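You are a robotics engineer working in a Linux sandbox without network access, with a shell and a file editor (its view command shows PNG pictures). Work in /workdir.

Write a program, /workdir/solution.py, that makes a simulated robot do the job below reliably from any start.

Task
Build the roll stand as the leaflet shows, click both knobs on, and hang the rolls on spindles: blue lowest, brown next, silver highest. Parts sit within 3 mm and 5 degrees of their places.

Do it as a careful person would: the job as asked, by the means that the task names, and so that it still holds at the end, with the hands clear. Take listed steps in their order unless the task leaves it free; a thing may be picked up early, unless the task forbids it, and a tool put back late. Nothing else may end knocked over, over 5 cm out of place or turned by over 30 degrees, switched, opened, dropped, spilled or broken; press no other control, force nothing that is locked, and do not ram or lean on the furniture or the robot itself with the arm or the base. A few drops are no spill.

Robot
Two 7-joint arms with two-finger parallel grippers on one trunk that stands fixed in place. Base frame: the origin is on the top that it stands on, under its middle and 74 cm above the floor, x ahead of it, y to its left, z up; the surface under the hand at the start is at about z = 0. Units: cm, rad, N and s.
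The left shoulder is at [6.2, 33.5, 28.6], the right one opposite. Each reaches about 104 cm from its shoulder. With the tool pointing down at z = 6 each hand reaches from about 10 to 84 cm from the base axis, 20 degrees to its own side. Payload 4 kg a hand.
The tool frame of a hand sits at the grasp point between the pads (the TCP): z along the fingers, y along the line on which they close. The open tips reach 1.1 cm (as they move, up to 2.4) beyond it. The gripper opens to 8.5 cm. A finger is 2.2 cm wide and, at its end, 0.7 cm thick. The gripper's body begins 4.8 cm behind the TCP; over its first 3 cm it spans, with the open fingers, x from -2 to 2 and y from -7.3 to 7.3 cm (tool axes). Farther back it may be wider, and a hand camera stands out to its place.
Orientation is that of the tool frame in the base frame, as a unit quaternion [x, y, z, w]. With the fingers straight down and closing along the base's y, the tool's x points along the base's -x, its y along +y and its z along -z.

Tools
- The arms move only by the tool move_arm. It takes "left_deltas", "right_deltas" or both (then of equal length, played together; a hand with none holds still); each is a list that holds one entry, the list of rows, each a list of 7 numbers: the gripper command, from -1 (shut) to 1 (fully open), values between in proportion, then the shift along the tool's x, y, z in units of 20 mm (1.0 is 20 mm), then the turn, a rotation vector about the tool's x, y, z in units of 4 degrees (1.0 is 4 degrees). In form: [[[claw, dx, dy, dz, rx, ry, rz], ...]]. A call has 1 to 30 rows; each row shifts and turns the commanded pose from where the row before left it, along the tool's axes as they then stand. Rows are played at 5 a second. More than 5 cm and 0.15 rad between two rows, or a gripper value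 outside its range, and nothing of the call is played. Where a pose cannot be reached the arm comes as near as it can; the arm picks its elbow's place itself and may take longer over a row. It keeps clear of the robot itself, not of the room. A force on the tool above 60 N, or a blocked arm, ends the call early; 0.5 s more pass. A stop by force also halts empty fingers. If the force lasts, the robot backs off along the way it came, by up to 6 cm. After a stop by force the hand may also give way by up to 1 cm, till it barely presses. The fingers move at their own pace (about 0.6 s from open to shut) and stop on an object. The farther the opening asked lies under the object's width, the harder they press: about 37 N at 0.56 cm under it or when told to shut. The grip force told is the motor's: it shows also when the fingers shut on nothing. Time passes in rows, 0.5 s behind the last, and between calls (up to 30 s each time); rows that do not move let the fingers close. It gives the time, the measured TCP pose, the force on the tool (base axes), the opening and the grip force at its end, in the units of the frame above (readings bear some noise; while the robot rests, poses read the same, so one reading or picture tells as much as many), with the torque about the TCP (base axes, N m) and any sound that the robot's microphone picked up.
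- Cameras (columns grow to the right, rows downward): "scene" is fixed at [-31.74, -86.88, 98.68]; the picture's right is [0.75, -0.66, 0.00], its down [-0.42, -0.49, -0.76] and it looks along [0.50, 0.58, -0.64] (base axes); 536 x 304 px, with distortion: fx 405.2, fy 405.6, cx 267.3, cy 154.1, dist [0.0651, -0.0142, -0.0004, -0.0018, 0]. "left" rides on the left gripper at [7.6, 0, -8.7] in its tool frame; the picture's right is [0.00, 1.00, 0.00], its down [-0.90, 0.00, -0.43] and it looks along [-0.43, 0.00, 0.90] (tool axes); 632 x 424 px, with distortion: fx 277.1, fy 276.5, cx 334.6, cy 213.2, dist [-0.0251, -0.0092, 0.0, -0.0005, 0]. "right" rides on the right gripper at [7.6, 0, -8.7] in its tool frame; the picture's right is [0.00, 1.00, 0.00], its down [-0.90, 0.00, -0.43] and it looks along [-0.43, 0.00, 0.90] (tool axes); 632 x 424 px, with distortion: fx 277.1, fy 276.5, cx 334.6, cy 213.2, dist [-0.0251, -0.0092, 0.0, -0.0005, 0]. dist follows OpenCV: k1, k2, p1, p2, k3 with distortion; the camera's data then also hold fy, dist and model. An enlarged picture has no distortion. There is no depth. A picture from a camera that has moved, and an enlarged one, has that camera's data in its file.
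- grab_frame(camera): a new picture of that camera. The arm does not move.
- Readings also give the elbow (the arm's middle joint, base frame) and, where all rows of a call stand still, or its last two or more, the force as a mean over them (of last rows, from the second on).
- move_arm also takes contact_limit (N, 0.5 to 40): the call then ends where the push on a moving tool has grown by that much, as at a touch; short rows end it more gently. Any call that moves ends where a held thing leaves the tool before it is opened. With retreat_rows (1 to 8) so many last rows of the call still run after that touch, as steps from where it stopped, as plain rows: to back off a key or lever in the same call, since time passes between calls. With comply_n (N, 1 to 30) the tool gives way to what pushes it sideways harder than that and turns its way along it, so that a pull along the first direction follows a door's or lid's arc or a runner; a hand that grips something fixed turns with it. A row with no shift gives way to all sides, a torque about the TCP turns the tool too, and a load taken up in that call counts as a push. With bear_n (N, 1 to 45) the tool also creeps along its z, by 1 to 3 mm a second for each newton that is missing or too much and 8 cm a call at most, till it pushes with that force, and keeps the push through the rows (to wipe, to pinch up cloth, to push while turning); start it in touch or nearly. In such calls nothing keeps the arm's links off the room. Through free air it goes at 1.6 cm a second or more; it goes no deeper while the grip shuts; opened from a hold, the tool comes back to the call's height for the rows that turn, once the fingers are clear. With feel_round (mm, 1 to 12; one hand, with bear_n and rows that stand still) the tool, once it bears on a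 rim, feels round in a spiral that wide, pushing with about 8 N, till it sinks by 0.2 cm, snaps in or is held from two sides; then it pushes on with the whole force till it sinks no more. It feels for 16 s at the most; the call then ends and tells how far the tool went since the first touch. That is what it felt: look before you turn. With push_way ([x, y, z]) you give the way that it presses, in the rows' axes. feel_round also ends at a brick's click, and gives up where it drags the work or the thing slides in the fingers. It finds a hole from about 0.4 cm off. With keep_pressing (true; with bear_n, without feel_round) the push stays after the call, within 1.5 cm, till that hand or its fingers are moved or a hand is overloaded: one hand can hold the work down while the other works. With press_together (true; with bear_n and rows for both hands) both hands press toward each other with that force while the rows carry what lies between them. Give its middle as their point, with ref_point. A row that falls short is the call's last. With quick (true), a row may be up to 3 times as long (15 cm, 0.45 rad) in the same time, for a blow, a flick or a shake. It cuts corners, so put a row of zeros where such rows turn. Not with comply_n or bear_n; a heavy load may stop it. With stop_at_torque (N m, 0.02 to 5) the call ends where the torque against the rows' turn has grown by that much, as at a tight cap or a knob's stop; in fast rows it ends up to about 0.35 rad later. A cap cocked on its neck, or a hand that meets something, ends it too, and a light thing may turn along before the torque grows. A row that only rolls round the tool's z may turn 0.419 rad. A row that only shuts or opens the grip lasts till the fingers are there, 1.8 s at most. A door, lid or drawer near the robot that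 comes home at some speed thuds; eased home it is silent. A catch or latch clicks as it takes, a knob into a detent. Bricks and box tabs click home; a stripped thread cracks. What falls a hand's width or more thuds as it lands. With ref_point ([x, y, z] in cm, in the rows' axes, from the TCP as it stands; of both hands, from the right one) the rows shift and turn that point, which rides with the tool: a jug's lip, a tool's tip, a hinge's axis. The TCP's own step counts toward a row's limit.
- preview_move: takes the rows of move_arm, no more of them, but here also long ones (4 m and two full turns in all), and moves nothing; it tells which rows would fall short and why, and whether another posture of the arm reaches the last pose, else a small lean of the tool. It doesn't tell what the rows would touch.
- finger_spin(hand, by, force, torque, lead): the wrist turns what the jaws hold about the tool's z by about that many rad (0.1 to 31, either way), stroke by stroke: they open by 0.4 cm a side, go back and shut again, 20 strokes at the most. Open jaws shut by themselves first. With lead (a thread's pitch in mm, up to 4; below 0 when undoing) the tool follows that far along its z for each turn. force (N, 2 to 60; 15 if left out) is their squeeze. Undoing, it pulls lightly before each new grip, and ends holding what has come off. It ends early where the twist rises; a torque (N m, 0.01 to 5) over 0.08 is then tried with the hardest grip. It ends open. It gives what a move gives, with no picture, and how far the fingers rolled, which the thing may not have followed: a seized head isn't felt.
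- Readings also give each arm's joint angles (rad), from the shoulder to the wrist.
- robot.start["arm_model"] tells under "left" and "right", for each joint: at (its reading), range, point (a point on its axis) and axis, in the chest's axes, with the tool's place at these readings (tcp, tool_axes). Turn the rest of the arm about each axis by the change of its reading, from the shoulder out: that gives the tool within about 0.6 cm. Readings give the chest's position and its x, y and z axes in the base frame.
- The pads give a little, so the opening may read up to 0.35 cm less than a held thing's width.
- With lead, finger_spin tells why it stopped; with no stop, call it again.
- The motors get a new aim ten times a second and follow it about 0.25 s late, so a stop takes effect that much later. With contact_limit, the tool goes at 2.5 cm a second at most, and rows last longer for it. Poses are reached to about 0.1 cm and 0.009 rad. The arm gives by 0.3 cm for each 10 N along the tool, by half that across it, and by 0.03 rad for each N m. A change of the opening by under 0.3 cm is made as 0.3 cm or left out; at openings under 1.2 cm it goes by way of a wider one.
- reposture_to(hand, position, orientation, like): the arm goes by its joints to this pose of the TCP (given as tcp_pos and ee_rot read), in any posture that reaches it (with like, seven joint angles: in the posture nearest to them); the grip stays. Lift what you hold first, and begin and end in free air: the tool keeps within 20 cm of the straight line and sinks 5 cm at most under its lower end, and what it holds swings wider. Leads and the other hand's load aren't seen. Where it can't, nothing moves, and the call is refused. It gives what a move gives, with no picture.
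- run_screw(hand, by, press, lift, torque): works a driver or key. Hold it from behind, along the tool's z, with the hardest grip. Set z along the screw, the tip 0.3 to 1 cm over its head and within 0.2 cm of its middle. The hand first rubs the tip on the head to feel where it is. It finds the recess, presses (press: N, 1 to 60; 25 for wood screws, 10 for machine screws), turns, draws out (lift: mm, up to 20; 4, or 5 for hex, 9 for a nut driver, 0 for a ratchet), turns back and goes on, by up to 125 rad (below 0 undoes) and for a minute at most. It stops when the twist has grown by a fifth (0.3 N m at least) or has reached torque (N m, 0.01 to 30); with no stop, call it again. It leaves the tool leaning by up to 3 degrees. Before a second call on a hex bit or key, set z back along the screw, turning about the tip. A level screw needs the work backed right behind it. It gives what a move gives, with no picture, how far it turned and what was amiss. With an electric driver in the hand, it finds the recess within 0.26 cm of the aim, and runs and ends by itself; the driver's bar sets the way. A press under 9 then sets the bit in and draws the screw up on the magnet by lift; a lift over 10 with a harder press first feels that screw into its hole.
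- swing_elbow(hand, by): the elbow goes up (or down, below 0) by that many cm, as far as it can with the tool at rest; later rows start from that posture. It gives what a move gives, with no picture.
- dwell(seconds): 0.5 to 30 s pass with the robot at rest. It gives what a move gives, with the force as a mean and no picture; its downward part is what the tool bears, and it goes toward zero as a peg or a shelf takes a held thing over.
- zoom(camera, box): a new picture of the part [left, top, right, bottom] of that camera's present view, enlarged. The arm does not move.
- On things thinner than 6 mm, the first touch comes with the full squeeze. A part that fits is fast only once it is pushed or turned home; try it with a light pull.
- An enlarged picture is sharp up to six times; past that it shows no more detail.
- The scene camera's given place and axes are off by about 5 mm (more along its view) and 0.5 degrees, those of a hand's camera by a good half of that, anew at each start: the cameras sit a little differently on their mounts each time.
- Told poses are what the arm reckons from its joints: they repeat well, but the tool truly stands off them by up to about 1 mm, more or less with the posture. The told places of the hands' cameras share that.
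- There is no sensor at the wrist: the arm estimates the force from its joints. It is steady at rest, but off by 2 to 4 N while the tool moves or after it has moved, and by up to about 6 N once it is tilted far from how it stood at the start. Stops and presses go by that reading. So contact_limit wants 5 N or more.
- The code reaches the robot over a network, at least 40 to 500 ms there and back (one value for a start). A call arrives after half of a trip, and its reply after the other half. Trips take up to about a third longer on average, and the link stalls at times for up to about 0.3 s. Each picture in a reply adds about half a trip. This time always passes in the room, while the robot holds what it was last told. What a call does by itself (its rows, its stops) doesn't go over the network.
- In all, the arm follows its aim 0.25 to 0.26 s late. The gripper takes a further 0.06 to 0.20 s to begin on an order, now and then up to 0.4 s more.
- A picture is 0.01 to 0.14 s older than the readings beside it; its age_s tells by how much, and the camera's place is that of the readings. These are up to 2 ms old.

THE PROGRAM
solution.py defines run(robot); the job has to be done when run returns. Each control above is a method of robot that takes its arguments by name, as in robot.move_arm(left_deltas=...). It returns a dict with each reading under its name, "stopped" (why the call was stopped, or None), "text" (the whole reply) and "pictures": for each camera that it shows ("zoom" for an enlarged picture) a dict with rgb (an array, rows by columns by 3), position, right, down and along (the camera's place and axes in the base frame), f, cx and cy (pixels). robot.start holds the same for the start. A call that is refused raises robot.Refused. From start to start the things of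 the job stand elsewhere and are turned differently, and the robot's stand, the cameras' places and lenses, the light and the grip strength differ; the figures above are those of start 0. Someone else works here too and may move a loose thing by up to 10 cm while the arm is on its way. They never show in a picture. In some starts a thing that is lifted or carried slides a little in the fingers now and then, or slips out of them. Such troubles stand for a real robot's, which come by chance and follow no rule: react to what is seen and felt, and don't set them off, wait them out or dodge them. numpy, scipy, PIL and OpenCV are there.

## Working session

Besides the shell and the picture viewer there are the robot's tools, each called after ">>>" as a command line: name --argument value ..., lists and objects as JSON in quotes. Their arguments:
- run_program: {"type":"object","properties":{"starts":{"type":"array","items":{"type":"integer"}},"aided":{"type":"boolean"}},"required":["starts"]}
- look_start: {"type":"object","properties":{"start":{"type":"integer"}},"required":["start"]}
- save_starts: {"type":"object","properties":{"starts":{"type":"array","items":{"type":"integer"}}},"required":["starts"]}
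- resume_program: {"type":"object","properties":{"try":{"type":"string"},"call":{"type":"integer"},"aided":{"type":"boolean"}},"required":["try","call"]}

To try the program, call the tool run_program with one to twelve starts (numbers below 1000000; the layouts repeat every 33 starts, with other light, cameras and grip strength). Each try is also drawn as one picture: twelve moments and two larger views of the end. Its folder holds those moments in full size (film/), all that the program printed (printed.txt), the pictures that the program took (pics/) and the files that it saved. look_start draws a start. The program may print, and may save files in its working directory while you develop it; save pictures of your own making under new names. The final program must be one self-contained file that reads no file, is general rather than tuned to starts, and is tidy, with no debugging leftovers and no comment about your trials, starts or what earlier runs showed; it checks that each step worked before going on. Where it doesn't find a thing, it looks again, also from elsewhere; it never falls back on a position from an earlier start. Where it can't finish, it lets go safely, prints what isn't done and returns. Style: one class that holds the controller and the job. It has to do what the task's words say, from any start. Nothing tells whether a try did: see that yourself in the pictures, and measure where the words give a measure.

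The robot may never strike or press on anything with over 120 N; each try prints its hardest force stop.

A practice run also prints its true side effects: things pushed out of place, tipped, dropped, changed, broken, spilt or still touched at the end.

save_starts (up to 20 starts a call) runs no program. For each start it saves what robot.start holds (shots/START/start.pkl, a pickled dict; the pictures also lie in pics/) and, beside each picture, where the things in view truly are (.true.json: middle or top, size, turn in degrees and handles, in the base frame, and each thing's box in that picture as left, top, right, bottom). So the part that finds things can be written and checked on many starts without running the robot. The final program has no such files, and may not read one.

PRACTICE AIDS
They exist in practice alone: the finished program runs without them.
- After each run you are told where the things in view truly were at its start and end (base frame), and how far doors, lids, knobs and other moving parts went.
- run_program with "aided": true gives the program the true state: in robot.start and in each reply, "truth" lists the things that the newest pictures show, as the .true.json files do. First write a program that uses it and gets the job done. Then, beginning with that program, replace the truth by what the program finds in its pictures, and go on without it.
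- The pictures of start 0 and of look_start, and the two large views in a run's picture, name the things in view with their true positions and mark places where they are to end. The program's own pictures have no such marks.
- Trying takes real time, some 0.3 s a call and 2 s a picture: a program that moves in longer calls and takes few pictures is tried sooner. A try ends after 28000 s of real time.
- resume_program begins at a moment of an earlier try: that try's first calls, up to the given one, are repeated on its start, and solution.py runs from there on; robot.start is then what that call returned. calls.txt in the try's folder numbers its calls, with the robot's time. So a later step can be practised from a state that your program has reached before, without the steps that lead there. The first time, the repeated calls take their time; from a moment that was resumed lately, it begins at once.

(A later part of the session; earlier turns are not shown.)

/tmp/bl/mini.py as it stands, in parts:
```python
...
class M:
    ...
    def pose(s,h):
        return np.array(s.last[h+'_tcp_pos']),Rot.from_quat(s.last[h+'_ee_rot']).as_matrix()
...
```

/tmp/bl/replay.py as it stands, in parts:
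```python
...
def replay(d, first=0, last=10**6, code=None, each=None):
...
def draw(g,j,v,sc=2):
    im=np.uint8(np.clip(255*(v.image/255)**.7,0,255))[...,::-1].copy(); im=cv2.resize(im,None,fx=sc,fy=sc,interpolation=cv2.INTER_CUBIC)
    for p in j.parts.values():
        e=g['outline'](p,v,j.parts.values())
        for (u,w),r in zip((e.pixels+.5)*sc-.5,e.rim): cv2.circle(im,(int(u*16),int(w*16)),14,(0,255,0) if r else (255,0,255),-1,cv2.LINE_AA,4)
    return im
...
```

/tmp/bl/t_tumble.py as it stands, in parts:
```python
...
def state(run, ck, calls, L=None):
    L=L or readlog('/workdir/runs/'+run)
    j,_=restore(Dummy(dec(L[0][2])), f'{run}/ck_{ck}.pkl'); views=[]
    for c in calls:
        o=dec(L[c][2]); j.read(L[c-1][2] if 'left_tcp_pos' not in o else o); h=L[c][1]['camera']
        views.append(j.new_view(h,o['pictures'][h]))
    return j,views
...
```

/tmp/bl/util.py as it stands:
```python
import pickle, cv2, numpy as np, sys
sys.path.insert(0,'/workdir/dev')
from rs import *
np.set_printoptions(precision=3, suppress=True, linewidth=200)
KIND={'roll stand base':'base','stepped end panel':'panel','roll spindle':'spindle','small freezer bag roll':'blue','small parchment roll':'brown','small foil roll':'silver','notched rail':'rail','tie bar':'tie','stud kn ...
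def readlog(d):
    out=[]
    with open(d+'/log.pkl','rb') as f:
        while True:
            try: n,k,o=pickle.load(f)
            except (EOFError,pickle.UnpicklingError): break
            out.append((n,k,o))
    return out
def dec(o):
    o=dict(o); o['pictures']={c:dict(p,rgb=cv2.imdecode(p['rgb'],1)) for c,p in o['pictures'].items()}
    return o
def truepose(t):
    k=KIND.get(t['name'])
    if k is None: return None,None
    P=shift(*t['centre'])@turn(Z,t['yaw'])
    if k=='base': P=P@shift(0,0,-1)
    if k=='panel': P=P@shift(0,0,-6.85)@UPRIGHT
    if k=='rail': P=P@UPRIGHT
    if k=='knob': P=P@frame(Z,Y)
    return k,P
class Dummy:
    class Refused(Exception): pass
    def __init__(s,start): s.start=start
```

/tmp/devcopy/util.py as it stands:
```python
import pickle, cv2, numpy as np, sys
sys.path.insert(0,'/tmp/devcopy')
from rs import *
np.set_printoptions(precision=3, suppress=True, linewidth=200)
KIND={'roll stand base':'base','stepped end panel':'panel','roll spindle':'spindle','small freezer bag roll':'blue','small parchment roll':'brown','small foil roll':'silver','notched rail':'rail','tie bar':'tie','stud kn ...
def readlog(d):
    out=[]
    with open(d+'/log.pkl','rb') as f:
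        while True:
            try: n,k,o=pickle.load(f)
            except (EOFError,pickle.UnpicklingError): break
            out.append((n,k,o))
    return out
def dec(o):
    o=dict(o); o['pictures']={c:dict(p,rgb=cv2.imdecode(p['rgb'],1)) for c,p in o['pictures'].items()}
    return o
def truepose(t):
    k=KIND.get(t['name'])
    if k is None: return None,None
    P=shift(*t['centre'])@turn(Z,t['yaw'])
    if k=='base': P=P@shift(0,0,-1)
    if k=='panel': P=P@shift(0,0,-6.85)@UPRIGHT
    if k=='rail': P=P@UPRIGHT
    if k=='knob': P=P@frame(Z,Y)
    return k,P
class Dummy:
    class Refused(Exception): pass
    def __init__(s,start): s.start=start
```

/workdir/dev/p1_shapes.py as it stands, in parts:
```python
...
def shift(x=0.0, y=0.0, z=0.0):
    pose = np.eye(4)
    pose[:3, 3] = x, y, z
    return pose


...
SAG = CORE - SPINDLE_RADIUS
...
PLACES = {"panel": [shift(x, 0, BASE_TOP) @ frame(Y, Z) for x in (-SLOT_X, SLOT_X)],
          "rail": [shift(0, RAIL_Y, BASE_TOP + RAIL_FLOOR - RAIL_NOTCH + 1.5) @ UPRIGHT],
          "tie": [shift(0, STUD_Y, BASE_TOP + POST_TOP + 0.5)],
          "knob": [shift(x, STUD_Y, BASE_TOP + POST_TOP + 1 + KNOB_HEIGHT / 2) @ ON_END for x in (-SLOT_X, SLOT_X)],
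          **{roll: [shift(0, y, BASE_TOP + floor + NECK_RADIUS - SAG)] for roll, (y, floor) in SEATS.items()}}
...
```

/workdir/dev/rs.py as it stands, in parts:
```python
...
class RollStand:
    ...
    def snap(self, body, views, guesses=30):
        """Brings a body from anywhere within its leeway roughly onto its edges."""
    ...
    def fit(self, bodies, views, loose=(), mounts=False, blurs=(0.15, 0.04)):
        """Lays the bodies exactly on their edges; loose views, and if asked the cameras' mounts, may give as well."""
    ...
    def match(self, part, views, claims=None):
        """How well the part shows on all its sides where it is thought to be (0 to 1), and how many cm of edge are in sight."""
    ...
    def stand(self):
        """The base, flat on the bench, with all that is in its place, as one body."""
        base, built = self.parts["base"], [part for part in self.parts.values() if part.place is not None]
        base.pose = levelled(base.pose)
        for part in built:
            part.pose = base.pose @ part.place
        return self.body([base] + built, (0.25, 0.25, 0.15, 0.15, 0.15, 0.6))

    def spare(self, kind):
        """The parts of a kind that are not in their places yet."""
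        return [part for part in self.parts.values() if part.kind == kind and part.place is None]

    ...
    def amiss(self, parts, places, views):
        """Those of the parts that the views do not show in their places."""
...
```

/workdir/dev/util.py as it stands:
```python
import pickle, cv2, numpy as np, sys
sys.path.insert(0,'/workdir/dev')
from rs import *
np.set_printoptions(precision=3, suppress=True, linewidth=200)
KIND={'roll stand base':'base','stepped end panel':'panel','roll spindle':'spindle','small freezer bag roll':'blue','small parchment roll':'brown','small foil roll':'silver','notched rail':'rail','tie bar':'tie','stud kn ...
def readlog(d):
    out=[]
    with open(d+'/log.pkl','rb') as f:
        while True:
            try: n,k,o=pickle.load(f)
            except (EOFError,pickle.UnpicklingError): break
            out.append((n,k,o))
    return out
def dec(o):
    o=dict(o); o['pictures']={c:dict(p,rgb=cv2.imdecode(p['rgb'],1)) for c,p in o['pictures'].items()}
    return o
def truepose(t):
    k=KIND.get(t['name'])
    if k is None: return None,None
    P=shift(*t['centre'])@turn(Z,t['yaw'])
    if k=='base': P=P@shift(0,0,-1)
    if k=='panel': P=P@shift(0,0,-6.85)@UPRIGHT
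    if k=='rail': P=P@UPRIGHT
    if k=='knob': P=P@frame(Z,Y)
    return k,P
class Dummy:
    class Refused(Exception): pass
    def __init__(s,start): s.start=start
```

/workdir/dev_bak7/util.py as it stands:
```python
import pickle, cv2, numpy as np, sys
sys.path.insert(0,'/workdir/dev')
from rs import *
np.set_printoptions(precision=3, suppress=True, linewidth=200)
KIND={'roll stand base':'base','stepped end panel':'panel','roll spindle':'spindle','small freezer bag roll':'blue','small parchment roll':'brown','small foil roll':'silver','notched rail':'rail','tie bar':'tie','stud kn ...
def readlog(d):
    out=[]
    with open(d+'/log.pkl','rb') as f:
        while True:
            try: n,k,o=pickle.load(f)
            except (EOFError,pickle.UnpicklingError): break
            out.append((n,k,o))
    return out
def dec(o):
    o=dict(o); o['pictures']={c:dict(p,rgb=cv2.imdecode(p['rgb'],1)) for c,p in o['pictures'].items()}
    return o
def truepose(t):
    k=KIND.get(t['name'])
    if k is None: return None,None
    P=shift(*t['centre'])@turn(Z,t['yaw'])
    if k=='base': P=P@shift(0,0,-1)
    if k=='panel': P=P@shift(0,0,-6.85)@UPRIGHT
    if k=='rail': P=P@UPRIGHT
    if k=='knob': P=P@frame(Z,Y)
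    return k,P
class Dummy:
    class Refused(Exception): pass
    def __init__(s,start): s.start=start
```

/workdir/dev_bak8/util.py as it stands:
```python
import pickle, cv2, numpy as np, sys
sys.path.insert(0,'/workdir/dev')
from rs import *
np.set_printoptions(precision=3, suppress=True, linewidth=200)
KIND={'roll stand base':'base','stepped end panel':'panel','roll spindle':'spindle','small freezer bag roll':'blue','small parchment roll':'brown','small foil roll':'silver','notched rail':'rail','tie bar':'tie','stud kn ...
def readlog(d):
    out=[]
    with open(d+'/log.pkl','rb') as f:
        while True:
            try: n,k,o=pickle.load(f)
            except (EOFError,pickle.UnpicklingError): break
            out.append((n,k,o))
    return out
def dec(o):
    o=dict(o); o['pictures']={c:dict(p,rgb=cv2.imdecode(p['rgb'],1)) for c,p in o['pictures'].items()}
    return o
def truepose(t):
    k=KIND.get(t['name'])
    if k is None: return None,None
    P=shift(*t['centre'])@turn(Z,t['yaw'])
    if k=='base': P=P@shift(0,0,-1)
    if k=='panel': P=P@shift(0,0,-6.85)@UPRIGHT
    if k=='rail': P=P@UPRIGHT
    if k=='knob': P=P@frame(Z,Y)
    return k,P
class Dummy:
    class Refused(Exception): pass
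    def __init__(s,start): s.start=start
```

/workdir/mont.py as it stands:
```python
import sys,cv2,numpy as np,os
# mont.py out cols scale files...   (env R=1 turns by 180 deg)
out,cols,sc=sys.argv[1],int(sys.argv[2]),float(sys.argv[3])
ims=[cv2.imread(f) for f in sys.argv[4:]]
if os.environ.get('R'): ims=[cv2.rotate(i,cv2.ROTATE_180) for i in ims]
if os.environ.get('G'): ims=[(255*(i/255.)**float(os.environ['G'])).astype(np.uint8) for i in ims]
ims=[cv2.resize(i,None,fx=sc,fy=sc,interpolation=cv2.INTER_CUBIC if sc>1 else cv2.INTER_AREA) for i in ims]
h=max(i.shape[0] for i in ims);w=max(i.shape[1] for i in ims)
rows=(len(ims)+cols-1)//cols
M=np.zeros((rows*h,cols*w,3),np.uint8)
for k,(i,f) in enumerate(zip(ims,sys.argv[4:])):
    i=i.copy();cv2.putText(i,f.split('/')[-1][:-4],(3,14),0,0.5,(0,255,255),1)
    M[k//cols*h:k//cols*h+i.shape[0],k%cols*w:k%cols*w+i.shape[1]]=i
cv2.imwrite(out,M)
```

```bash
cd /workdir/dev && sed -n 40,200p util.py; ls t_*.py; cat t_axial.py | head -60; grep -h "confirm \(blue\|brown\|silver\)" ../runs/02[4-9]*/verbose.txt | awk '{print $2,$3,$4}' | sort | awk '{a[$1]=a[$1]" "$2"/"$3} END{for(k in a) print k, a[k]}'
```

```text
t_23.py
t_again.py
t_ax.py
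t_axial.py
t_axial2.py
t_axial3.py
t_bias.py
t_blind.py
t_bore.py
t_cache.py
t_cal.py
t_cmd.py
t_col.py
t_dbg.py
t_det.py
t_dim.py
t_est.py
t_fall.py
t_find.py
t_fing.py
t_fit.py
t_gamma.py
t_grab.py
t_hyp.py
t_knob.py
t_last.py
t_leaf.py
t_lens.py
t_mount.py
t_rad.py
t_res.py
t_room.py
t_route.py
t_show.py
t_sil.py
t_sil2.py
t_sil3.py
t_sil4.py
t_slide.py
t_slide2.py
t_survey.py
t_tumble.py
from t_tumble import *
import sys
def picks(run):
    """(checkpoint, call of the picture, kind) for first picks."""
    L=readlog('/workdir/runs/'+run); cks=[(int(l.split()[1]),l.split()[-1]) for l in open(f'/workdir/runs/{run}/verbose.txt') if l.startswith('# ') and len(l.split())==3]
    for ck,kind in cks:
        c=next(c for c in range(ck+1,len(L)) if L[c][0]=='move_arm' and L[c][1].get('contact_limit')==10)
        c=max(k for k in range(c) if L[k][0]=='grab_frame')
        yield L,ck,c,kind
if __name__=='__main__':
  for run in sys.argv[1:]:
    for L,ck,c,kind in picks(run):
        if kind=='knob': continue
        j,(v,)=state(run,ck,[c],L); tool=j.tool[v.hand]
        p=min([p for p in j.parts.values() if p.kind==kind],key=lambda p:norm(p.pose[:3,3]-tool[:3,3])); P=p.pose; out=[]
        for d in (-10,-7,-5,-3,-1.5,0,1.5,3,5,7,10):
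            p.pose=P@shift(d); b=j.body([p],(0.3,0.3,0.15,0.5,0.5,1.0)); j.snap(b,[v]); j.fit([b],[v]); out.append(j.match(p,[v])[0])
        print(run[-3:],kind.ljust(7),np.array(out),flush=True)
        p.pose=P
        if kind=='silver': cv2.imwrite(f'/workdir/pics/ax_{run[-3:]}.png',replay.draw(globals(),j,v))
brown  0.4/0.18 0.41/0.27 0.42/0.13 0.44/0.25 0.44/0.28 0.45/0.25 0.46/0.29 0.48/0.23 0.49/0.22 0.53/0.07 0.53/0.18 0.53/0.22 0.53/0.27 0.55/0.12 0.56/0.1 0.57/0.1 0.57/0.16 0.6/0.21 0.6/0.22 0.61/0.1 0.62/0.34 0.65/0.21
silver  0.25/0.25 0.26/0.21 0.26/0.44 0.27/0.47 0.28/0.16 0.28/0.36 0.29/0.14 0.29/0.27 0.3/0.24 0.31/0.11 0.32/0.25 0.33/0.22 0.34/0.14 0.34/0.17 0.35/0.09 0.35/0.13 0.35/0.16 0.36/0.09 0.36/0.12 0.36/0.17 0.36/0.19 0.36/0.2 0.38/0.17 0.38/0.22
blue  0.37/0.64 0.42/1.03 0.52/0.32 0.55/0.41 0.58/0.25 0.59/0.16 0.6/0.16 0.6/0.18 0.6/0.18 0.61/0.21 0.61/0.46 0.65/0.41 0.66/0.17 0.67/0.28 0.68/0.24 0.68/0.31 0.69/0.19 0.7/0.46 0.72/0.22 0.76/0.15 0.79/0.15 0.79/0.21
```

```bash
cd /workdir/dev && cat t_tumble.py | head -40; cat replay.py | head -60; cat t_last.py | head -40
```

```text
from util import *
import time, replay
exec(open('/workdir/dev/rec.py').read())
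def state(run, ck, calls, L=None):
    L=L or readlog('/workdir/runs/'+run)
    j,_=restore(Dummy(dec(L[0][2])), f'{run}/ck_{ck}.pkl'); views=[]
    for c in calls:
        o=dec(L[c][2]); j.read(L[c-1][2] if 'left_tcp_pos' not in o else o); h=L[c][1]['camera']
        views.append(j.new_view(h,o['pictures'][h]))
    return j,views
def sheet(j,views,name,cols=3):
    g=globals(); ims=[cv2.resize(replay.draw(g,j,v),None,fx=.5,fy=.5,interpolation=cv2.INTER_AREA) for v in views]
    while len(ims)%cols: ims.append(0*ims[0])
    cv2.imwrite('/workdir/pics/'+name,np.vstack([np.hstack(ims[k:k+cols]) for k in range(0,len(ims),cols)]))
def trial(j,views,name,spot,truth):
    p=j.parts[name]; t=time.time(); claims=[j.claimed(v,p) for v in views]
    poses=j.tumbles(p,views,claims,[(a-25,a+25) for a in spot],12); t=time.time()-t; out=[]
    for p.pose in poses:
        first=p.pose
        j.snap(j.body([p],(1,1,1,6,6,4)),views,80); j.snap(j.body([p],(0.6,0.6,0.6,3,3,2)),views,80)
        s,seen=j.match(p,views,claims); out.append((s*min(1,seen/p.shape.radius/2.5)*(not j.overlaps(p)),p.pose))
        print('  ',first[:3,3].round(1),first[:3,0].round(2),'->',p.pose[:3,3].round(1),p.pose[:3,0].round(2),round(out[-1][0],2),round(seen))
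    s,p.pose=max(out,key=lambda o:o[0]); print(name,round(t,1),'s',round(s,2),p.pose[:3,3],'truth',truth)
if __name__=='__main__':
    j,views=state('023_start111',221,[283,285,287,289])
    for n in ('silver','spindle 1'): j.parts[n].pose=shift(0,0,-50)
    trial(j,views,'spindle 1',(24,12),(38.1,-10.5,4.3))
    trial(j,views,'silver',(24,12),(20.6,13,8.7))
    sheet(j,views,'m1.png',2)
    j,views=state('023_start102',167,[184,186])
    trial(j,views,'knob 2',(32,-3),(26.6,-2.3,3))
"""Replays a logged run through its own solution.py and draws what the program believed on each picture: /tmp/ov/<run>_<call>.png"""
import sys, os, pickle, cv2, numpy as np, runpy, io, contextlib
sys.path.insert(0,'/workdir/dev')
from util import readlog, dec
def replay(d, first=0, last=10**6, code=None, each=None):
    L=readlog('/workdir/runs/'+d); os.makedirs('/tmp/ov',exist_ok=True); os.chdir('/tmp/ov')
    G=runpy.run_path(code or f'/workdir/runs/{d}/solution.py'); g=G['run'].__globals__; R=g['RollStand']; state={}
    class Done(BaseException): pass
    class Player:
        class Refused(Exception): pass
        def __init__(s,r): s.start=dec(L[0][2]); s.n=0; s.t0=0; s.sim=0
        def __getattr__(s,n):
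            def f(**k):
                flush(); s.n+=1
                if s.n>=len(L) or s.n>last: raise Done
                assert L[s.n][0]==n,(s.n,n,L[s.n][0])
                if isinstance(L[s.n][2],str): raise s.Refused(L[s.n][2])
                return dec(L[s.n][2])
            return f
    def flush():
        if 'v' in state:
            j,v,n=state.pop('v')
            if n>=first:
                if each: each(g,j,v,n)
                cv2.imwrite(f'/tmp/ov/{d}_{n}.png',draw(g,j,v))
    look=R.look
    def spy(j,*a,**k):
        v=look(j,*a,**k); state['v']=(j,v,j.robot.n); return v
    R.look=spy; g['Rec']=Player; g['dump']=lambda *a:None
    try: G['run'](None)
    except Done: pass
    except Exception as e: print('ended:',repr(e))
    flush()
def draw(g,j,v,sc=2):
    im=np.uint8(np.clip(255*(v.image/255)**.7,0,255))[...,::-1].copy(); im=cv2.resize(im,None,fx=sc,fy=sc,interpolation=cv2.INTER_CUBIC)
    for p in j.parts.values():
        e=g['outline'](p,v,j.parts.values())
        for (u,w),r in zip((e.pixels+.5)*sc-.5,e.rim): cv2.circle(im,(int(u*16),int(w*16)),14,(0,255,0) if r else (255,0,255),-1,cv2.LINE_AA,4)
    return im
if __name__=='__main__':
    with contextlib.redirect_stdout(io.StringIO()) as out: replay(sys.argv[1],*map(int,sys.argv[2:4]))
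    print(out.getvalue()[-200:])
from t_tumble import *
import sys
for run in sys.argv[1:]:
    L=readlog('/workdir/runs/'+run); ck=[int(l.split()[1]) for l in open(f'/workdir/runs/{run}/verbose.txt') if l.startswith('# ')][-1]
    c=[k for k in range(len(L)) if L[k][0]=='grab_frame'][-2:]
    j,views=state(run,ck,c,L); roll=j.parts['blue']; sp=j.spare('spindle')[0]
    roll.place=PLACES['blue'][0]; sp.place=shift(z=SAG)@roll.place
    for _ in range(2):
        st=j.stand(); j.snap(st,views); j.fit([st],views)
    parts=[p for p in j.parts.values() if p.place is not None]; places=[p.place for p in parts]
    import io,contextlib
    with contextlib.redirect_stdout(io.StringIO()): bad=j.amiss(parts,places,views)
    print(run[-3:],[p.name for p in bad],' '.join(f"{p.kind[:2]} {j.match(p,views)[0]:.2f}/{j.misfit(p,q):.2f}"+(f"/{(inverse(j.parts['base'].pose)@p.pose)[0,3]:+.2f}" if p.kind in SEATS or p.kind=='spindle' else '') for p,q in zip(parts,places)))
```

```bash
cd /workdir/dev && cat > t_270.py <<'EOF'
from t_tumble import *
run='029_start270'
j,views=state(run,385,[489,491,493])
roll=j.parts['blue']; sp=j.spare('spindle')[0]
for _ in range(2):
    st=j.stand(); j.snap(st,views); j.fit([st],views)
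places=[PLACES['blue'][0],shift(z=SAG)@PLACES['blue'][0]]
ims=[]
for vs in (views[:2],views[2:]):
    j.amiss([roll,sp],places,vs)
    ims.append(replay.draw(globals(),j,vs[-1],4)[250:850,600:2000])
    for p,q in zip((roll,sp),places): p.pose=j.parts['base'].pose@q
    print('nominal',[j.match(p,vs) for p in (roll,sp)])
ims.append(replay.draw(globals(),j,vs[-1],4)[250:850,600:2000])
cv2.imwrite('/tmp/m1.png',np.vstack(ims[1:]))
EOF
python3 t_270.py
```

```text
  confirm blue 0.37 0.65 [-0.12 -0.05  0.61  0.27  0.04  0.82]
  confirm spindle 2 0.35 0.2 [-0.08  0.03  0.06  0.27  0.49  0.21]
nominal [(np.float64(0.11763232020671902), np.float64(96.4)), (np.float64(0.24264804703395565), np.float64(30.75))]
  confirm blue 0.42 1.01 [ 0.01 -0.08  0.99 -0.09 -0.09  0.79]
  confirm spindle 2 0.33 0.19 [-0.15  0.05  0.08 -0.09  0.1   0.03]
nominal [(np.float64(0.1053170922008253), np.float64(51.2)), (np.float64(0.21111630452408559), np.float64(23.429999999999996))]
```

View /tmp/m1.png

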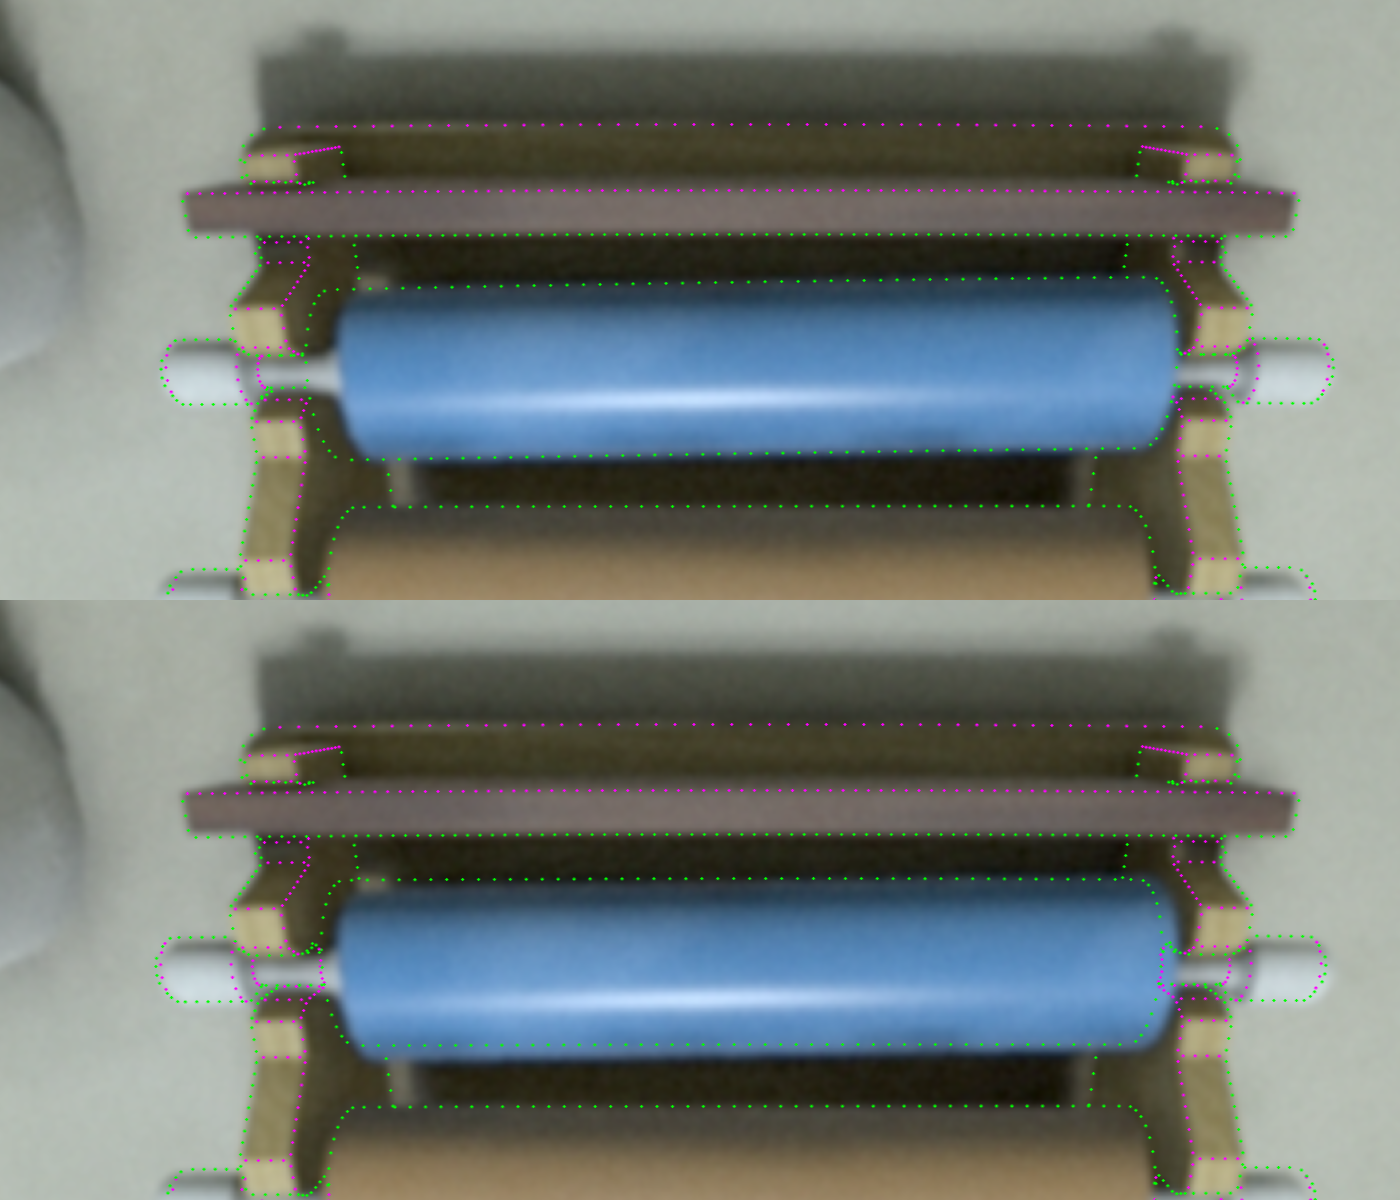

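```bash
cd /workdir/dev && python3 t_bias.py 029; for s in 278 287 292; do echo == $s; grep -n "confirm \(blue\|brown\|silver\|spindle\)\|^#.*\(blue\|brown\|silver\)\|thread\|^spindle\|^# [0-9]*$" ../runs/029_start$s/verbose.txt | cut -c1-120 | tail -32; done
```

```text
278 silver left [ 0.011 -0.096 -0.107 -0.173 -0.083  1.     0.883]
278 brown  left [-0.133 -0.232 -0.099  0.013  0.023  1.     0.575]
278 blue   left [ 0.071  0.16   0.089 -0.019  0.09   1.     0.454]
287 silver right [ 0.019  0.124  0.105 -0.088  0.005 -1.     0.706]
287 brown  left [-0.245 -0.039  0.206  0.183  0.097  1.     0.71 ]
287 blue   left [ 0.242  0.042 -0.2   -0.031 -0.017  1.     0.34 ]
292 silver left [0.056 0.056 0.    0.09  0.09  1.    0.706]
292 brown  left [0.17  0.268 0.098 0.001 0.021 1.    0.708]
292 blue   left [ 0.093 -0.047 -0.14  -0.128  0.048  1.     0.46 ]
silver [ 0.029  0.028 -0.001 -0.057  0.004  0.333  0.765] [0.02  0.092 0.087 0.109 0.071 0.943 0.084] roll toward camera side 0.02 rel -0.07
brown [-0.069 -0.001  0.068  0.066  0.047  1.     0.664] [0.175 0.206 0.126 0.083 0.036 0.    0.063] roll toward camera side -0.07 rel 0.07
blue [ 0.135  0.052 -0.084 -0.06   0.04   1.     0.418] [0.076 0.085 0.124 0.049 0.044 0.    0.055] roll toward camera side 0.14 rel -0.08
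== 278
1:# 0
5:spindle 1 0.46 [ 38.3 -12.    2.5]
6:spindle 2 0.45 [ 28.6 -12.    2.5]
7:spindle 3 0.45 [ 33.5 -12.    2.5]
109:# 254 silver
113:spindle right 2.07 482.7
121:  thread [ 0.14 -0.21  0.39  0.    0.92 -0.26] [0.8, -1.9, -1.8]
129:  confirm silver 0.35 0.13 [ 0.04 -0.    0.09  0.15 -0.2  -0.04]
130:  confirm spindle 1 0.22 0.31 [ 0.23  0.12  0.14  0.16  0.04 -0.09]
131:spindle right 2.23 565.7
133:  confirm silver 0.36 0.19 [-0.02 -0.1   0.09  0.07 -0.32  0.53]
134:  confirm spindle 1 0.24 0.17 [-0.14  0.02  0.06  0.07  0.09 -0.1 ]
135:# 332 brown
139:spindle right 1.77 624.0
153:  thread [-0.06 -0.14  0.22  0.   -0.27  0.23] [-1.5, -2.1, -3.5]
161:  confirm brown 0.53 0.22 [ 0.14 -0.08  0.03  0.02 -0.66 -0.02]
162:  confirm spindle 3 0.38 0.21 [ 0.1  -0.13  0.06  0.02 -0.29 -0.  ]
163:# 411 blue
167:spindle right 2.25 780.8
175:  thread [ 0.    0.   -0.12  0.   -1.03  0.15] [2.0, -1.5, -3.4]
183:  confirm blue 0.6 0.16 [ 0.07  0.03  0.04  0.22 -0.59 -0.39]
184:  confirm spindle 2 0.31 0.15 [ 0.07  0.07  0.02  0.22 -0.37 -0.09]
185:# 465
186:  confirm silver 0.35 0.16 [-0.01 -0.11  0.07  0.11  0.08  0.12]
187:  confirm spindle 1 0.26 0.23 [-0.12  0.02  0.13  0.11  0.26 -0.05]
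188:  confirm brown 0.49 0.22 [ 0.19 -0.02 -0.09 -0.12  0.1  -0.02]
189:  confirm spindle 3 0.38 0.2 [ 0.16 -0.11  0.04 -0.12  0.17 -0.07]
190:spindle right 1.71 857.9
192:  confirm brown 0.41 0.27 [-0.09  0.03 -0.18 -0.04  0.41  0.16]
193:  confirm spindle 3 0.35 0.21 [-0.17 -0.1  -0.02 -0.04  0.01 -0.11]
194:  confirm blue 0.6 0.18 [ 0.08  0.06  0.12  0.07 -0.23 -0.42]
195:  confirm spindle 2 0.29 0.15 [ 0.11  0.08  0.04  0.07 -0.18 -0.05]
== 287
1:# 0
5:spindle 1 0.45 [ 38.4 -32.    2.5]
6:spindle 2 0.42 [ 28.7 -32.    2.5]
7:spindle 3 0.42 [ 33.6 -32.    2.5]
107:# 207 silver
111:spindle left 5.19 417.4
119:  thread [-0.02  0.31 -0.05  0.   -0.21  0.08] [-1.2, -1.0, -1.3]
127:  confirm silver 0.35 0.09 [-0.04 -0.02  0.05  0.38 -0.09 -0.03]
128:  confirm spindle 2 0.27 0.23 [-0.04  0.13  0.1   0.38 -0.13  0.18]
129:# 273 brown
133:spindle right 1.84 548.7
141:  thread [ 0.13  0.09  0.33  0.   -0.72  0.5 ] [-1.0, -1.2, -1.2]
149:  confirm brown 0.53 0.18 [ 0.08  0.12 -0.04  0.22 -0.09  0.23]
150:  confirm spindle 1 0.32 0.3 [ 0.27  0.12  0.03  0.22 -0.12 -0.  ]
151:spindle right 1.5 630.4
153:  confirm brown 0.53 0.27 [-0.15  0.1  -0.14  0.15  0.3   0.04]
154:  confirm spindle 1 0.36 0.16 [ 0.04  0.14  0.01  0.15  0.   -0.06]
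155:# 350 blue
159:spindle right 1.89 688.0
167:  thread [ 0.19  0.14  0.61  0.   -1.02  0.15] [-0.5, -2.7, -0.8]
177:  confirm blue 0.55 0.41 [ 0.17  0.03  0.21 -0.28 -0.91 -0.01]
178:  confirm spindle 3 0.41 0.12 [-0.05 -0.06  0.03 -0.28 -0.25  0.07]
179:# 408
180:  confirm silver 0.31 0.11 [-0.01 -0.01  0.1   0.38  0.02 -0.15]
181:  confirm spindle 2 0.27 0.15 [-0.04  0.09  0.09  0.38  0.11  0.04]
182:  confirm brown 0.44 0.28 [-0.17  0.11 -0.13  0.31  0.21  0.17]
183:  confirm spindle 1 0.29 0.16 [ 0.02  0.14  0.05  0.31 -0.04  0.04]
184:  confirm blue 0.58 0.25 [ 0.18  0.05  0.15 -0.28  0.08  0.05]
185:  confirm spindle 3 0.38 0.11 [ 0.02 -0.03  0.06 -0.27  0.11  0.08]
== 292
1:# 0
5:spindle 1 0.45 [ 27.8 -11.4   2.5]
6:spindle 2 0.45 [ 32.6 -11.1   2.6]
7:spindle 3 0.44 [ 37.4 -10.8   2.6]
105:# 248 silver
109:spindle right 1.69 521.9
117:  thread [ 0.06 -0.07  0.46  0.    0.46 -0.02] [1.1, 0.9, -1.6]
127:  confirm silver 0.38 0.17 [ 0.09  0.09 -0.12  0.38 -0.03  0.05]
128:  confirm spindle 3 0.35 0.19 [ 0.06  0.14 -0.09  0.38 -0.12  0.04]
129:# 314 brown
133:spindle right 1.76 644.8
141:  thread [ 0.08  0.02  0.13  0.   -0.56  0.35] [2.5, -0.7, -1.1]
149:  confirm brown 0.6 0.21 [ 0.11  0.01 -0.02  0.3  -0.8  -0.35]
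150:  confirm spindle 2 0.35 0.21 [ 0.17  0.08 -0.05  0.3  -0.17  0.05]
151:# 372 blue
155:spindle right 2.27 772.6
163:  thread [-0.06  0.07  0.46 -0.   -1.74 -0.02] [1.7, 0.7, -1.5]
171:  confirm blue 0.72 0.22 [ 0.19 -0.03  0.05  0.14 -0.33  0.07]
172:  confirm spindle 1 0.34 0.2 [ 0.    0.11  0.03  0.14 -0.39  0.15]
173:# 428
174:  confirm silver 0.29 0.14 [ 0.02  0.1   0.05 -0.16  0.16 -0.07]
175:  confirm spindle 3 0.33 0.24 [-0.01  0.16  0.1  -0.16  0.03 -0.21]
176:  confirm brown 0.65 0.21 [ 0.11 -0.04 -0.09 -0.17 -0.42 -0.53]
177:  confirm spindle 2 0.41 0.27 [ 0.17  0.15  0.04 -0.17 -0.26 -0.2 ]
178:  confirm blue 0.79 0.21 [ 0.2  -0.05 -0.03 -0.09  0.03  0.01]
179:  confirm spindle 1 0.35 0.14 [ 0.05  0.11 -0.02 -0.09 -0.05  0.08]
180:spindle left 1.95 865.0
182:  confirm blue 0.61 0.21 [ 0.05 -0.15 -0.05 -0.05  0.37  0.34]
183:  confirm spindle 1 0.28 0.14 [-0.07  0.01  0.02 -0.05  0.24  0.36]
```

```bash
cd /workdir/dev && rm -f /tmp/q/*; python3 - <<'EOF'
from util import *
L=readlog('/workdir/runs/029_start270')
G=[i for i in range(len(L)) if L[i][0]=='grab_frame'][-14:]
print(G,[ (i,L[i][2].get('heard')) for i in range(490,len(L)) if not isinstance(L[i][2],str) and L[i][2].get('heard')])
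for i in G[:12]:
    o=dec(L[i][2])
    for c,p in o['pictures'].items():
        cv2.imwrite(f'/tmp/q/{i}_{c}.png',p['rgb'][...,::-1])
EOF
cd /workdir; python3 mont.py /tmp/m1.png 4 0.7 /tmp/q/*.png; grep -h " examine" runs/0[12]*/verbose.txt | sed 's/.* examine //' | python3 -c "
import sys,re,collections
d=collections.defaultdict(list)
for l in sys.stdin:
    m=re.match(r'(\w+).*?\[([^\]]*)\]',l); d[m[1]].append(max(map(float,m[2].split())))
for k,v in d.items(): print(k,len(v),sorted(v)[:14])
"
```

```text
[792, 794, 796, 798, 800, 802, 805, 816, 820, 821, 826, 834, 840, 848] []
silver 31 [0.31, 0.32, 0.34, 0.34, 0.36, 0.36, 0.36, 0.36, 0.37, 0.38, 0.38, 0.39, 0.39, 0.4]
blue 30 [0.5, 0.55, 0.6, 0.66, 0.67, 0.67, 0.68, 0.68, 0.69, 0.69, 0.69, 0.69, 0.69, 0.7]
brown 26 [0.61, 0.62, 0.66, 0.67, 0.67, 0.68, 0.68, 0.68, 0.68, 0.68, 0.69, 0.69, 0.7, 0.7]
knob 70 [0.18, 0.25, 0.25, 0.29, 0.3, 0.35, 0.39, 0.4, 0.41, 0.41, 0.41, 0.42, 0.43, 0.43]
spindle 10 [0.04, 0.24, 0.31, 0.34, 0.41, 0.44, 0.45, 0.48, 0.5, 0.55]
panel 4 [0.46, 0.5, 0.5, 0.57]
rail 2 [0.4, 0.57]
tie 4 [0.28, 0.43, 0.44, 0.54]
```

View /tmp/m1.png

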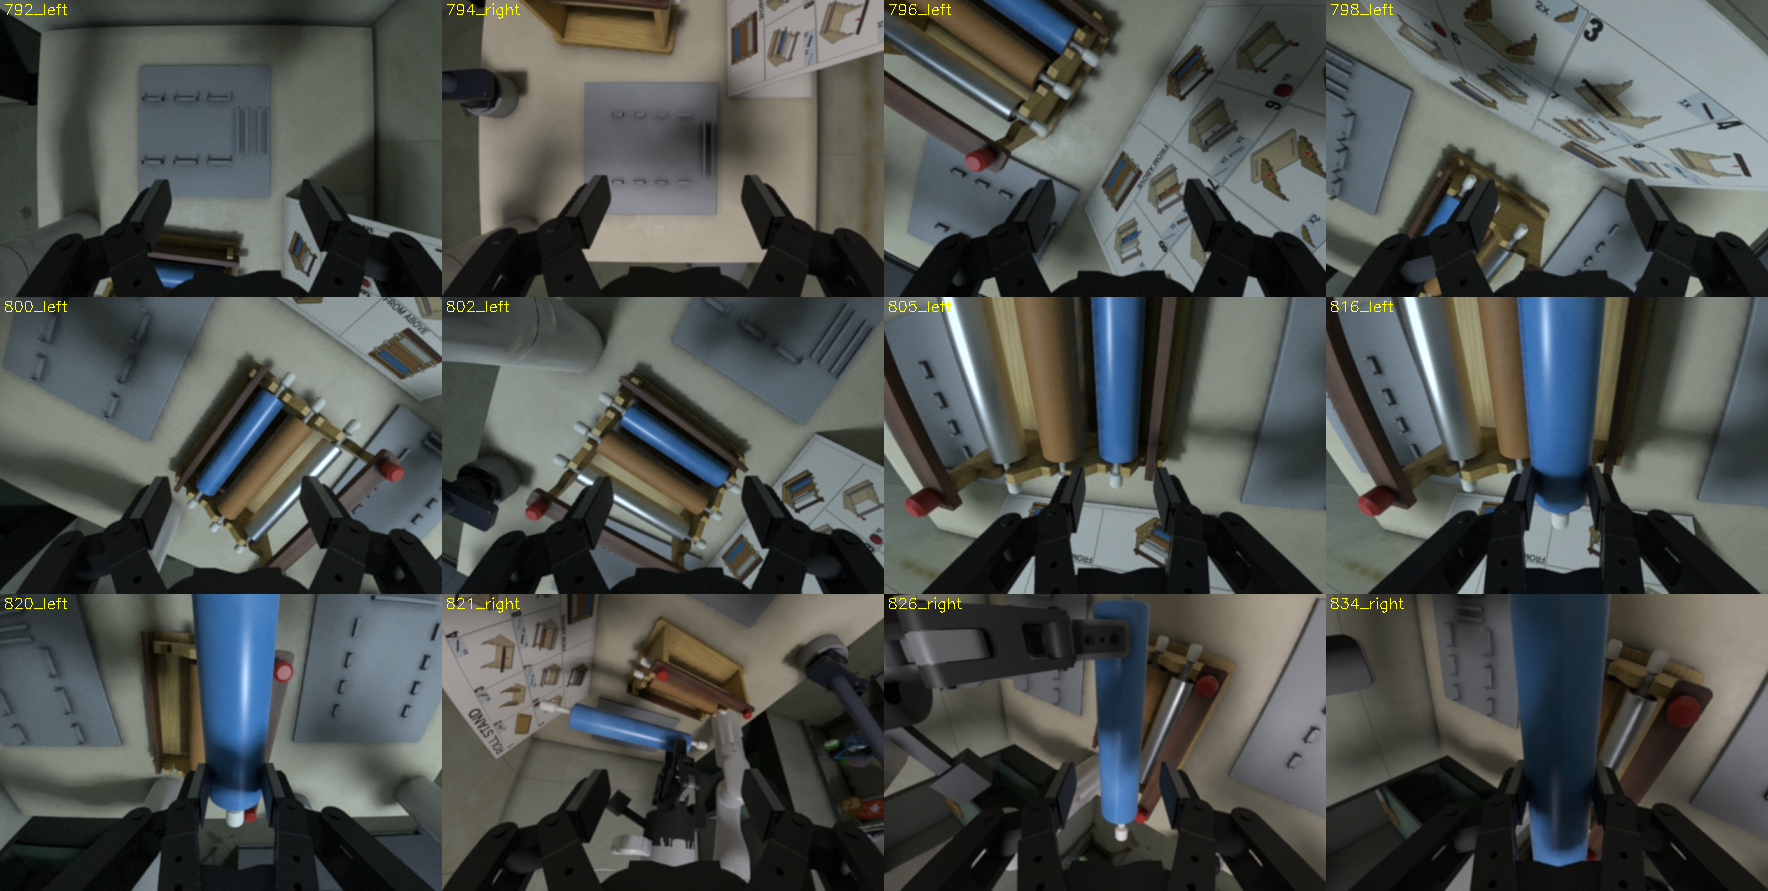

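```bash
cd /workdir && for f in runs/02[4-9]*/verbose.txt; do grep -B2 -A3 -n "^spindle \(left\|right\)" $f | awk -v f=$f '/confirm/ {c++} {b[NR]=$0} END{for(i=3;i<=NR;i++) if (b[i] ~ /:spindle (left|right)/ && b[i-1] ~ /confirm spindle/ && b[i+2] ~ /confirm/) {print f; for(k=i-2;k<=i+3;k++) print b[k]}}' | cut -c1-110; done; grep -h "SPRING\|back = " runs/028_start247/solution.py runs/027_start204/solution.py | cut -c1-160; cd dev; python3 t_bias.py | tail -3; wc -l ../ends.txt
```

```text
runs/026_start173/verbose.txt
193-  confirm silver 0.36 0.2 [ 0.16 -0.02  0.11 -0.13  0.04 -0.02]
194-  confirm spindle 2 0.28 0.29 [ 0.26 -0.06  0.1  -0.14 -0.08  0.07]
195:spindle right 1.56 1395.8
196- pick spindle 2 right [-0.21 -0.04  0.04  0.    0.03  0.52] 0.37 14
197-  confirm silver 0.26 0.21 [ 0.12  0.03 -0.11  0.16 -0.3  -0.18]
198-  confirm spindle 2 0.28 0.45 [ 0.27  0.03  0.26  0.16 -0.2   0.51]
runs/026_start173/verbose.txt
197-  confirm silver 0.26 0.21 [ 0.12  0.03 -0.11  0.16 -0.3  -0.18]
198-  confirm spindle 2 0.28 0.45 [ 0.27  0.03  0.26  0.16 -0.2   0.51]
199:spindle right 1.74 1427.5
200- pick spindle 2 right [-0.3  -0.22  0.01 -0.    0.    0.49] 0.18 14
201-  confirm silver 0.25 0.25 [ 0.1  -0.01 -0.2   0.21 -0.17 -0.18]
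202-  confirm spindle 2 0.19 0.35 [ 0.23  0.01  0.16  0.21 -0.23  0.61]
runs/027_start213/verbose.txt
189-  confirm blue 0.68 0.24 [-0.19 -0.05  0.07  0.14 -0.21 -0.27]
190-  confirm spindle 3 0.37 0.31 [-0.28 -0.05  0.12  0.14  0.04  0.02]
191:spindle left 1.95 935.7
192- pick spindle 3 left [-0.37 -0.07  0.05 -0.    0.11  0.11] 0.19 16
193-  confirm blue 0.59 0.16 [ 0.12  0.   -0.05  0.01  0.07 -0.56]
194-  confirm spindle 3 0.34 0.15 [ 0.   -0.05  0.11  0.01 -0.06 -0.14]
runs/029_start270/verbose.txt
130-  confirm silver 0.29 0.27 [-0.2  -0.09  0.02 -0.19 -0.64 -0.18]
131-  confirm spindle 1 0.25 0.3 [-0.2  -0.18  0.11 -0.19  0.2  -0.16]
132:spindle left 2.08 618.9
133- pick spindle 1 left [-0.04  0.06 -0.01  0.   -0.03 -0.42] 0.18 14
134-  confirm silver 0.28 0.16 [-0.02 -0.05 -0.03 -0.08 -0.65 -0.47]
135-  confirm spindle 1 0.26 0.21 [ 0.04 -0.1   0.06 -0.08 -0.24 -0.3 ]
runs/029_start278/verbose.txt
129-  confirm silver 0.35 0.13 [ 0.04 -0.    0.09  0.15 -0.2  -0.04]
130-  confirm spindle 1 0.22 0.31 [ 0.23  0.12  0.14  0.16  0.04 -0.09]
131:spindle right 2.23 565.7
132- pick spindle 1 right [-0.07 -0.09  0.    0.   -0.02 -0.06] 0.26 16
133-  confirm silver 0.36 0.19 [-0.02 -0.1   0.09  0.07 -0.32  0.53]
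134-  confirm spindle 1 0.24 0.17 [-0.14  0.02  0.06  0.07  0.09 -0.1 ]
runs/029_start278/verbose.txt
188-  confirm brown 0.49 0.22 [ 0.19 -0.02 -0.09 -0.12  0.1  -0.02]
189-  confirm spindle 3 0.38 0.2 [ 0.16 -0.11  0.04 -0.12  0.17 -0.07]
190:spindle right 1.71 857.9
191- pick spindle 3 right [ 0.14 -0.25  0.08 -0.    0.17 -0.18] 0.34 14
192-  confirm brown 0.41 0.27 [-0.09  0.03 -0.18 -0.04  0.41  0.16]
193-  confirm spindle 3 0.35 0.21 [-0.17 -0.1  -0.02 -0.04  0.01 -0.11]
runs/029_start287/verbose.txt
149-  confirm brown 0.53 0.18 [ 0.08  0.12 -0.04  0.22 -0.09  0.23]
150-  confirm spindle 1 0.32 0.3 [ 0.27  0.12  0.03  0.22 -0.12 -0.  ]
151:spindle right 1.5 630.4
152- pick spindle 1 right [ 0.15  0.22  0.09 -0.    0.18  0.24] 0.37 13
153-  confirm brown 0.53 0.27 [-0.15  0.1  -0.14  0.15  0.3   0.04]
154-  confirm spindle 1 0.36 0.16 [ 0.04  0.14  0.01  0.15  0.   -0.06]
runs/029_start292/verbose.txt
178-  confirm blue 0.79 0.21 [ 0.2  -0.05 -0.03 -0.09  0.03  0.01]
179-  confirm spindle 1 0.35 0.14 [ 0.05  0.11 -0.02 -0.09 -0.05  0.08]
180:spindle left 1.95 865.0
181- pick spindle 1 left [ 0.08  0.09  0.04 -0.    0.1  -0.13] 0.21 15
182-  confirm blue 0.61 0.21 [ 0.05 -0.15 -0.05 -0.05  0.37  0.34]
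183-  confirm spindle 1 0.28 0.14 [-0.07  0.01  0.02 -0.05  0.24  0.36]
    back = np.eye(4)
RELEASE, GENTLE, RACK_PITCH, SPRING = 0.6, 10.0, 4.7, 0.1
    back = inverse(part.pose)
        hand, back = self.holder(part), inverse(part.grip)
            back = -(off.mean() + np.copysign(SPRING, off.mean())) * self.parts["base"].pose[:3, 0]
    back = np.eye(4)
RELEASE, GENTLE, RACK_PITCH, SPRING = 0.6, 10.0, 4.7, 0.1
    back = inverse(part.pose)
        hand, back = self.holder(part), inverse(part.grip)
            back = -(off.mean() + np.copysign(SPRING, off.mean())) * self.parts["base"].pose[:3, 0]
silver [-0.004 -0.087 -0.082  0.006  0.02   0.818  0.782] [0.08  0.118 0.115 0.106 0.06  0.575 0.064] roll toward camera side -0.01 rel -0.1
brown [ 0.016 -0.081 -0.097  0.071  0.035  1.     0.659] [0.121 0.141 0.146 0.118 0.036 0.    0.064] roll toward camera side 0.02 rel -0.1
blue [ 0.094 -0.018 -0.113 -0.035  0.039  0.818  0.404] [0.102 0.131 0.114 0.089 0.047 0.575 0.073] roll toward camera side 0.12 rel -0.13
11 ../ends.txt
```

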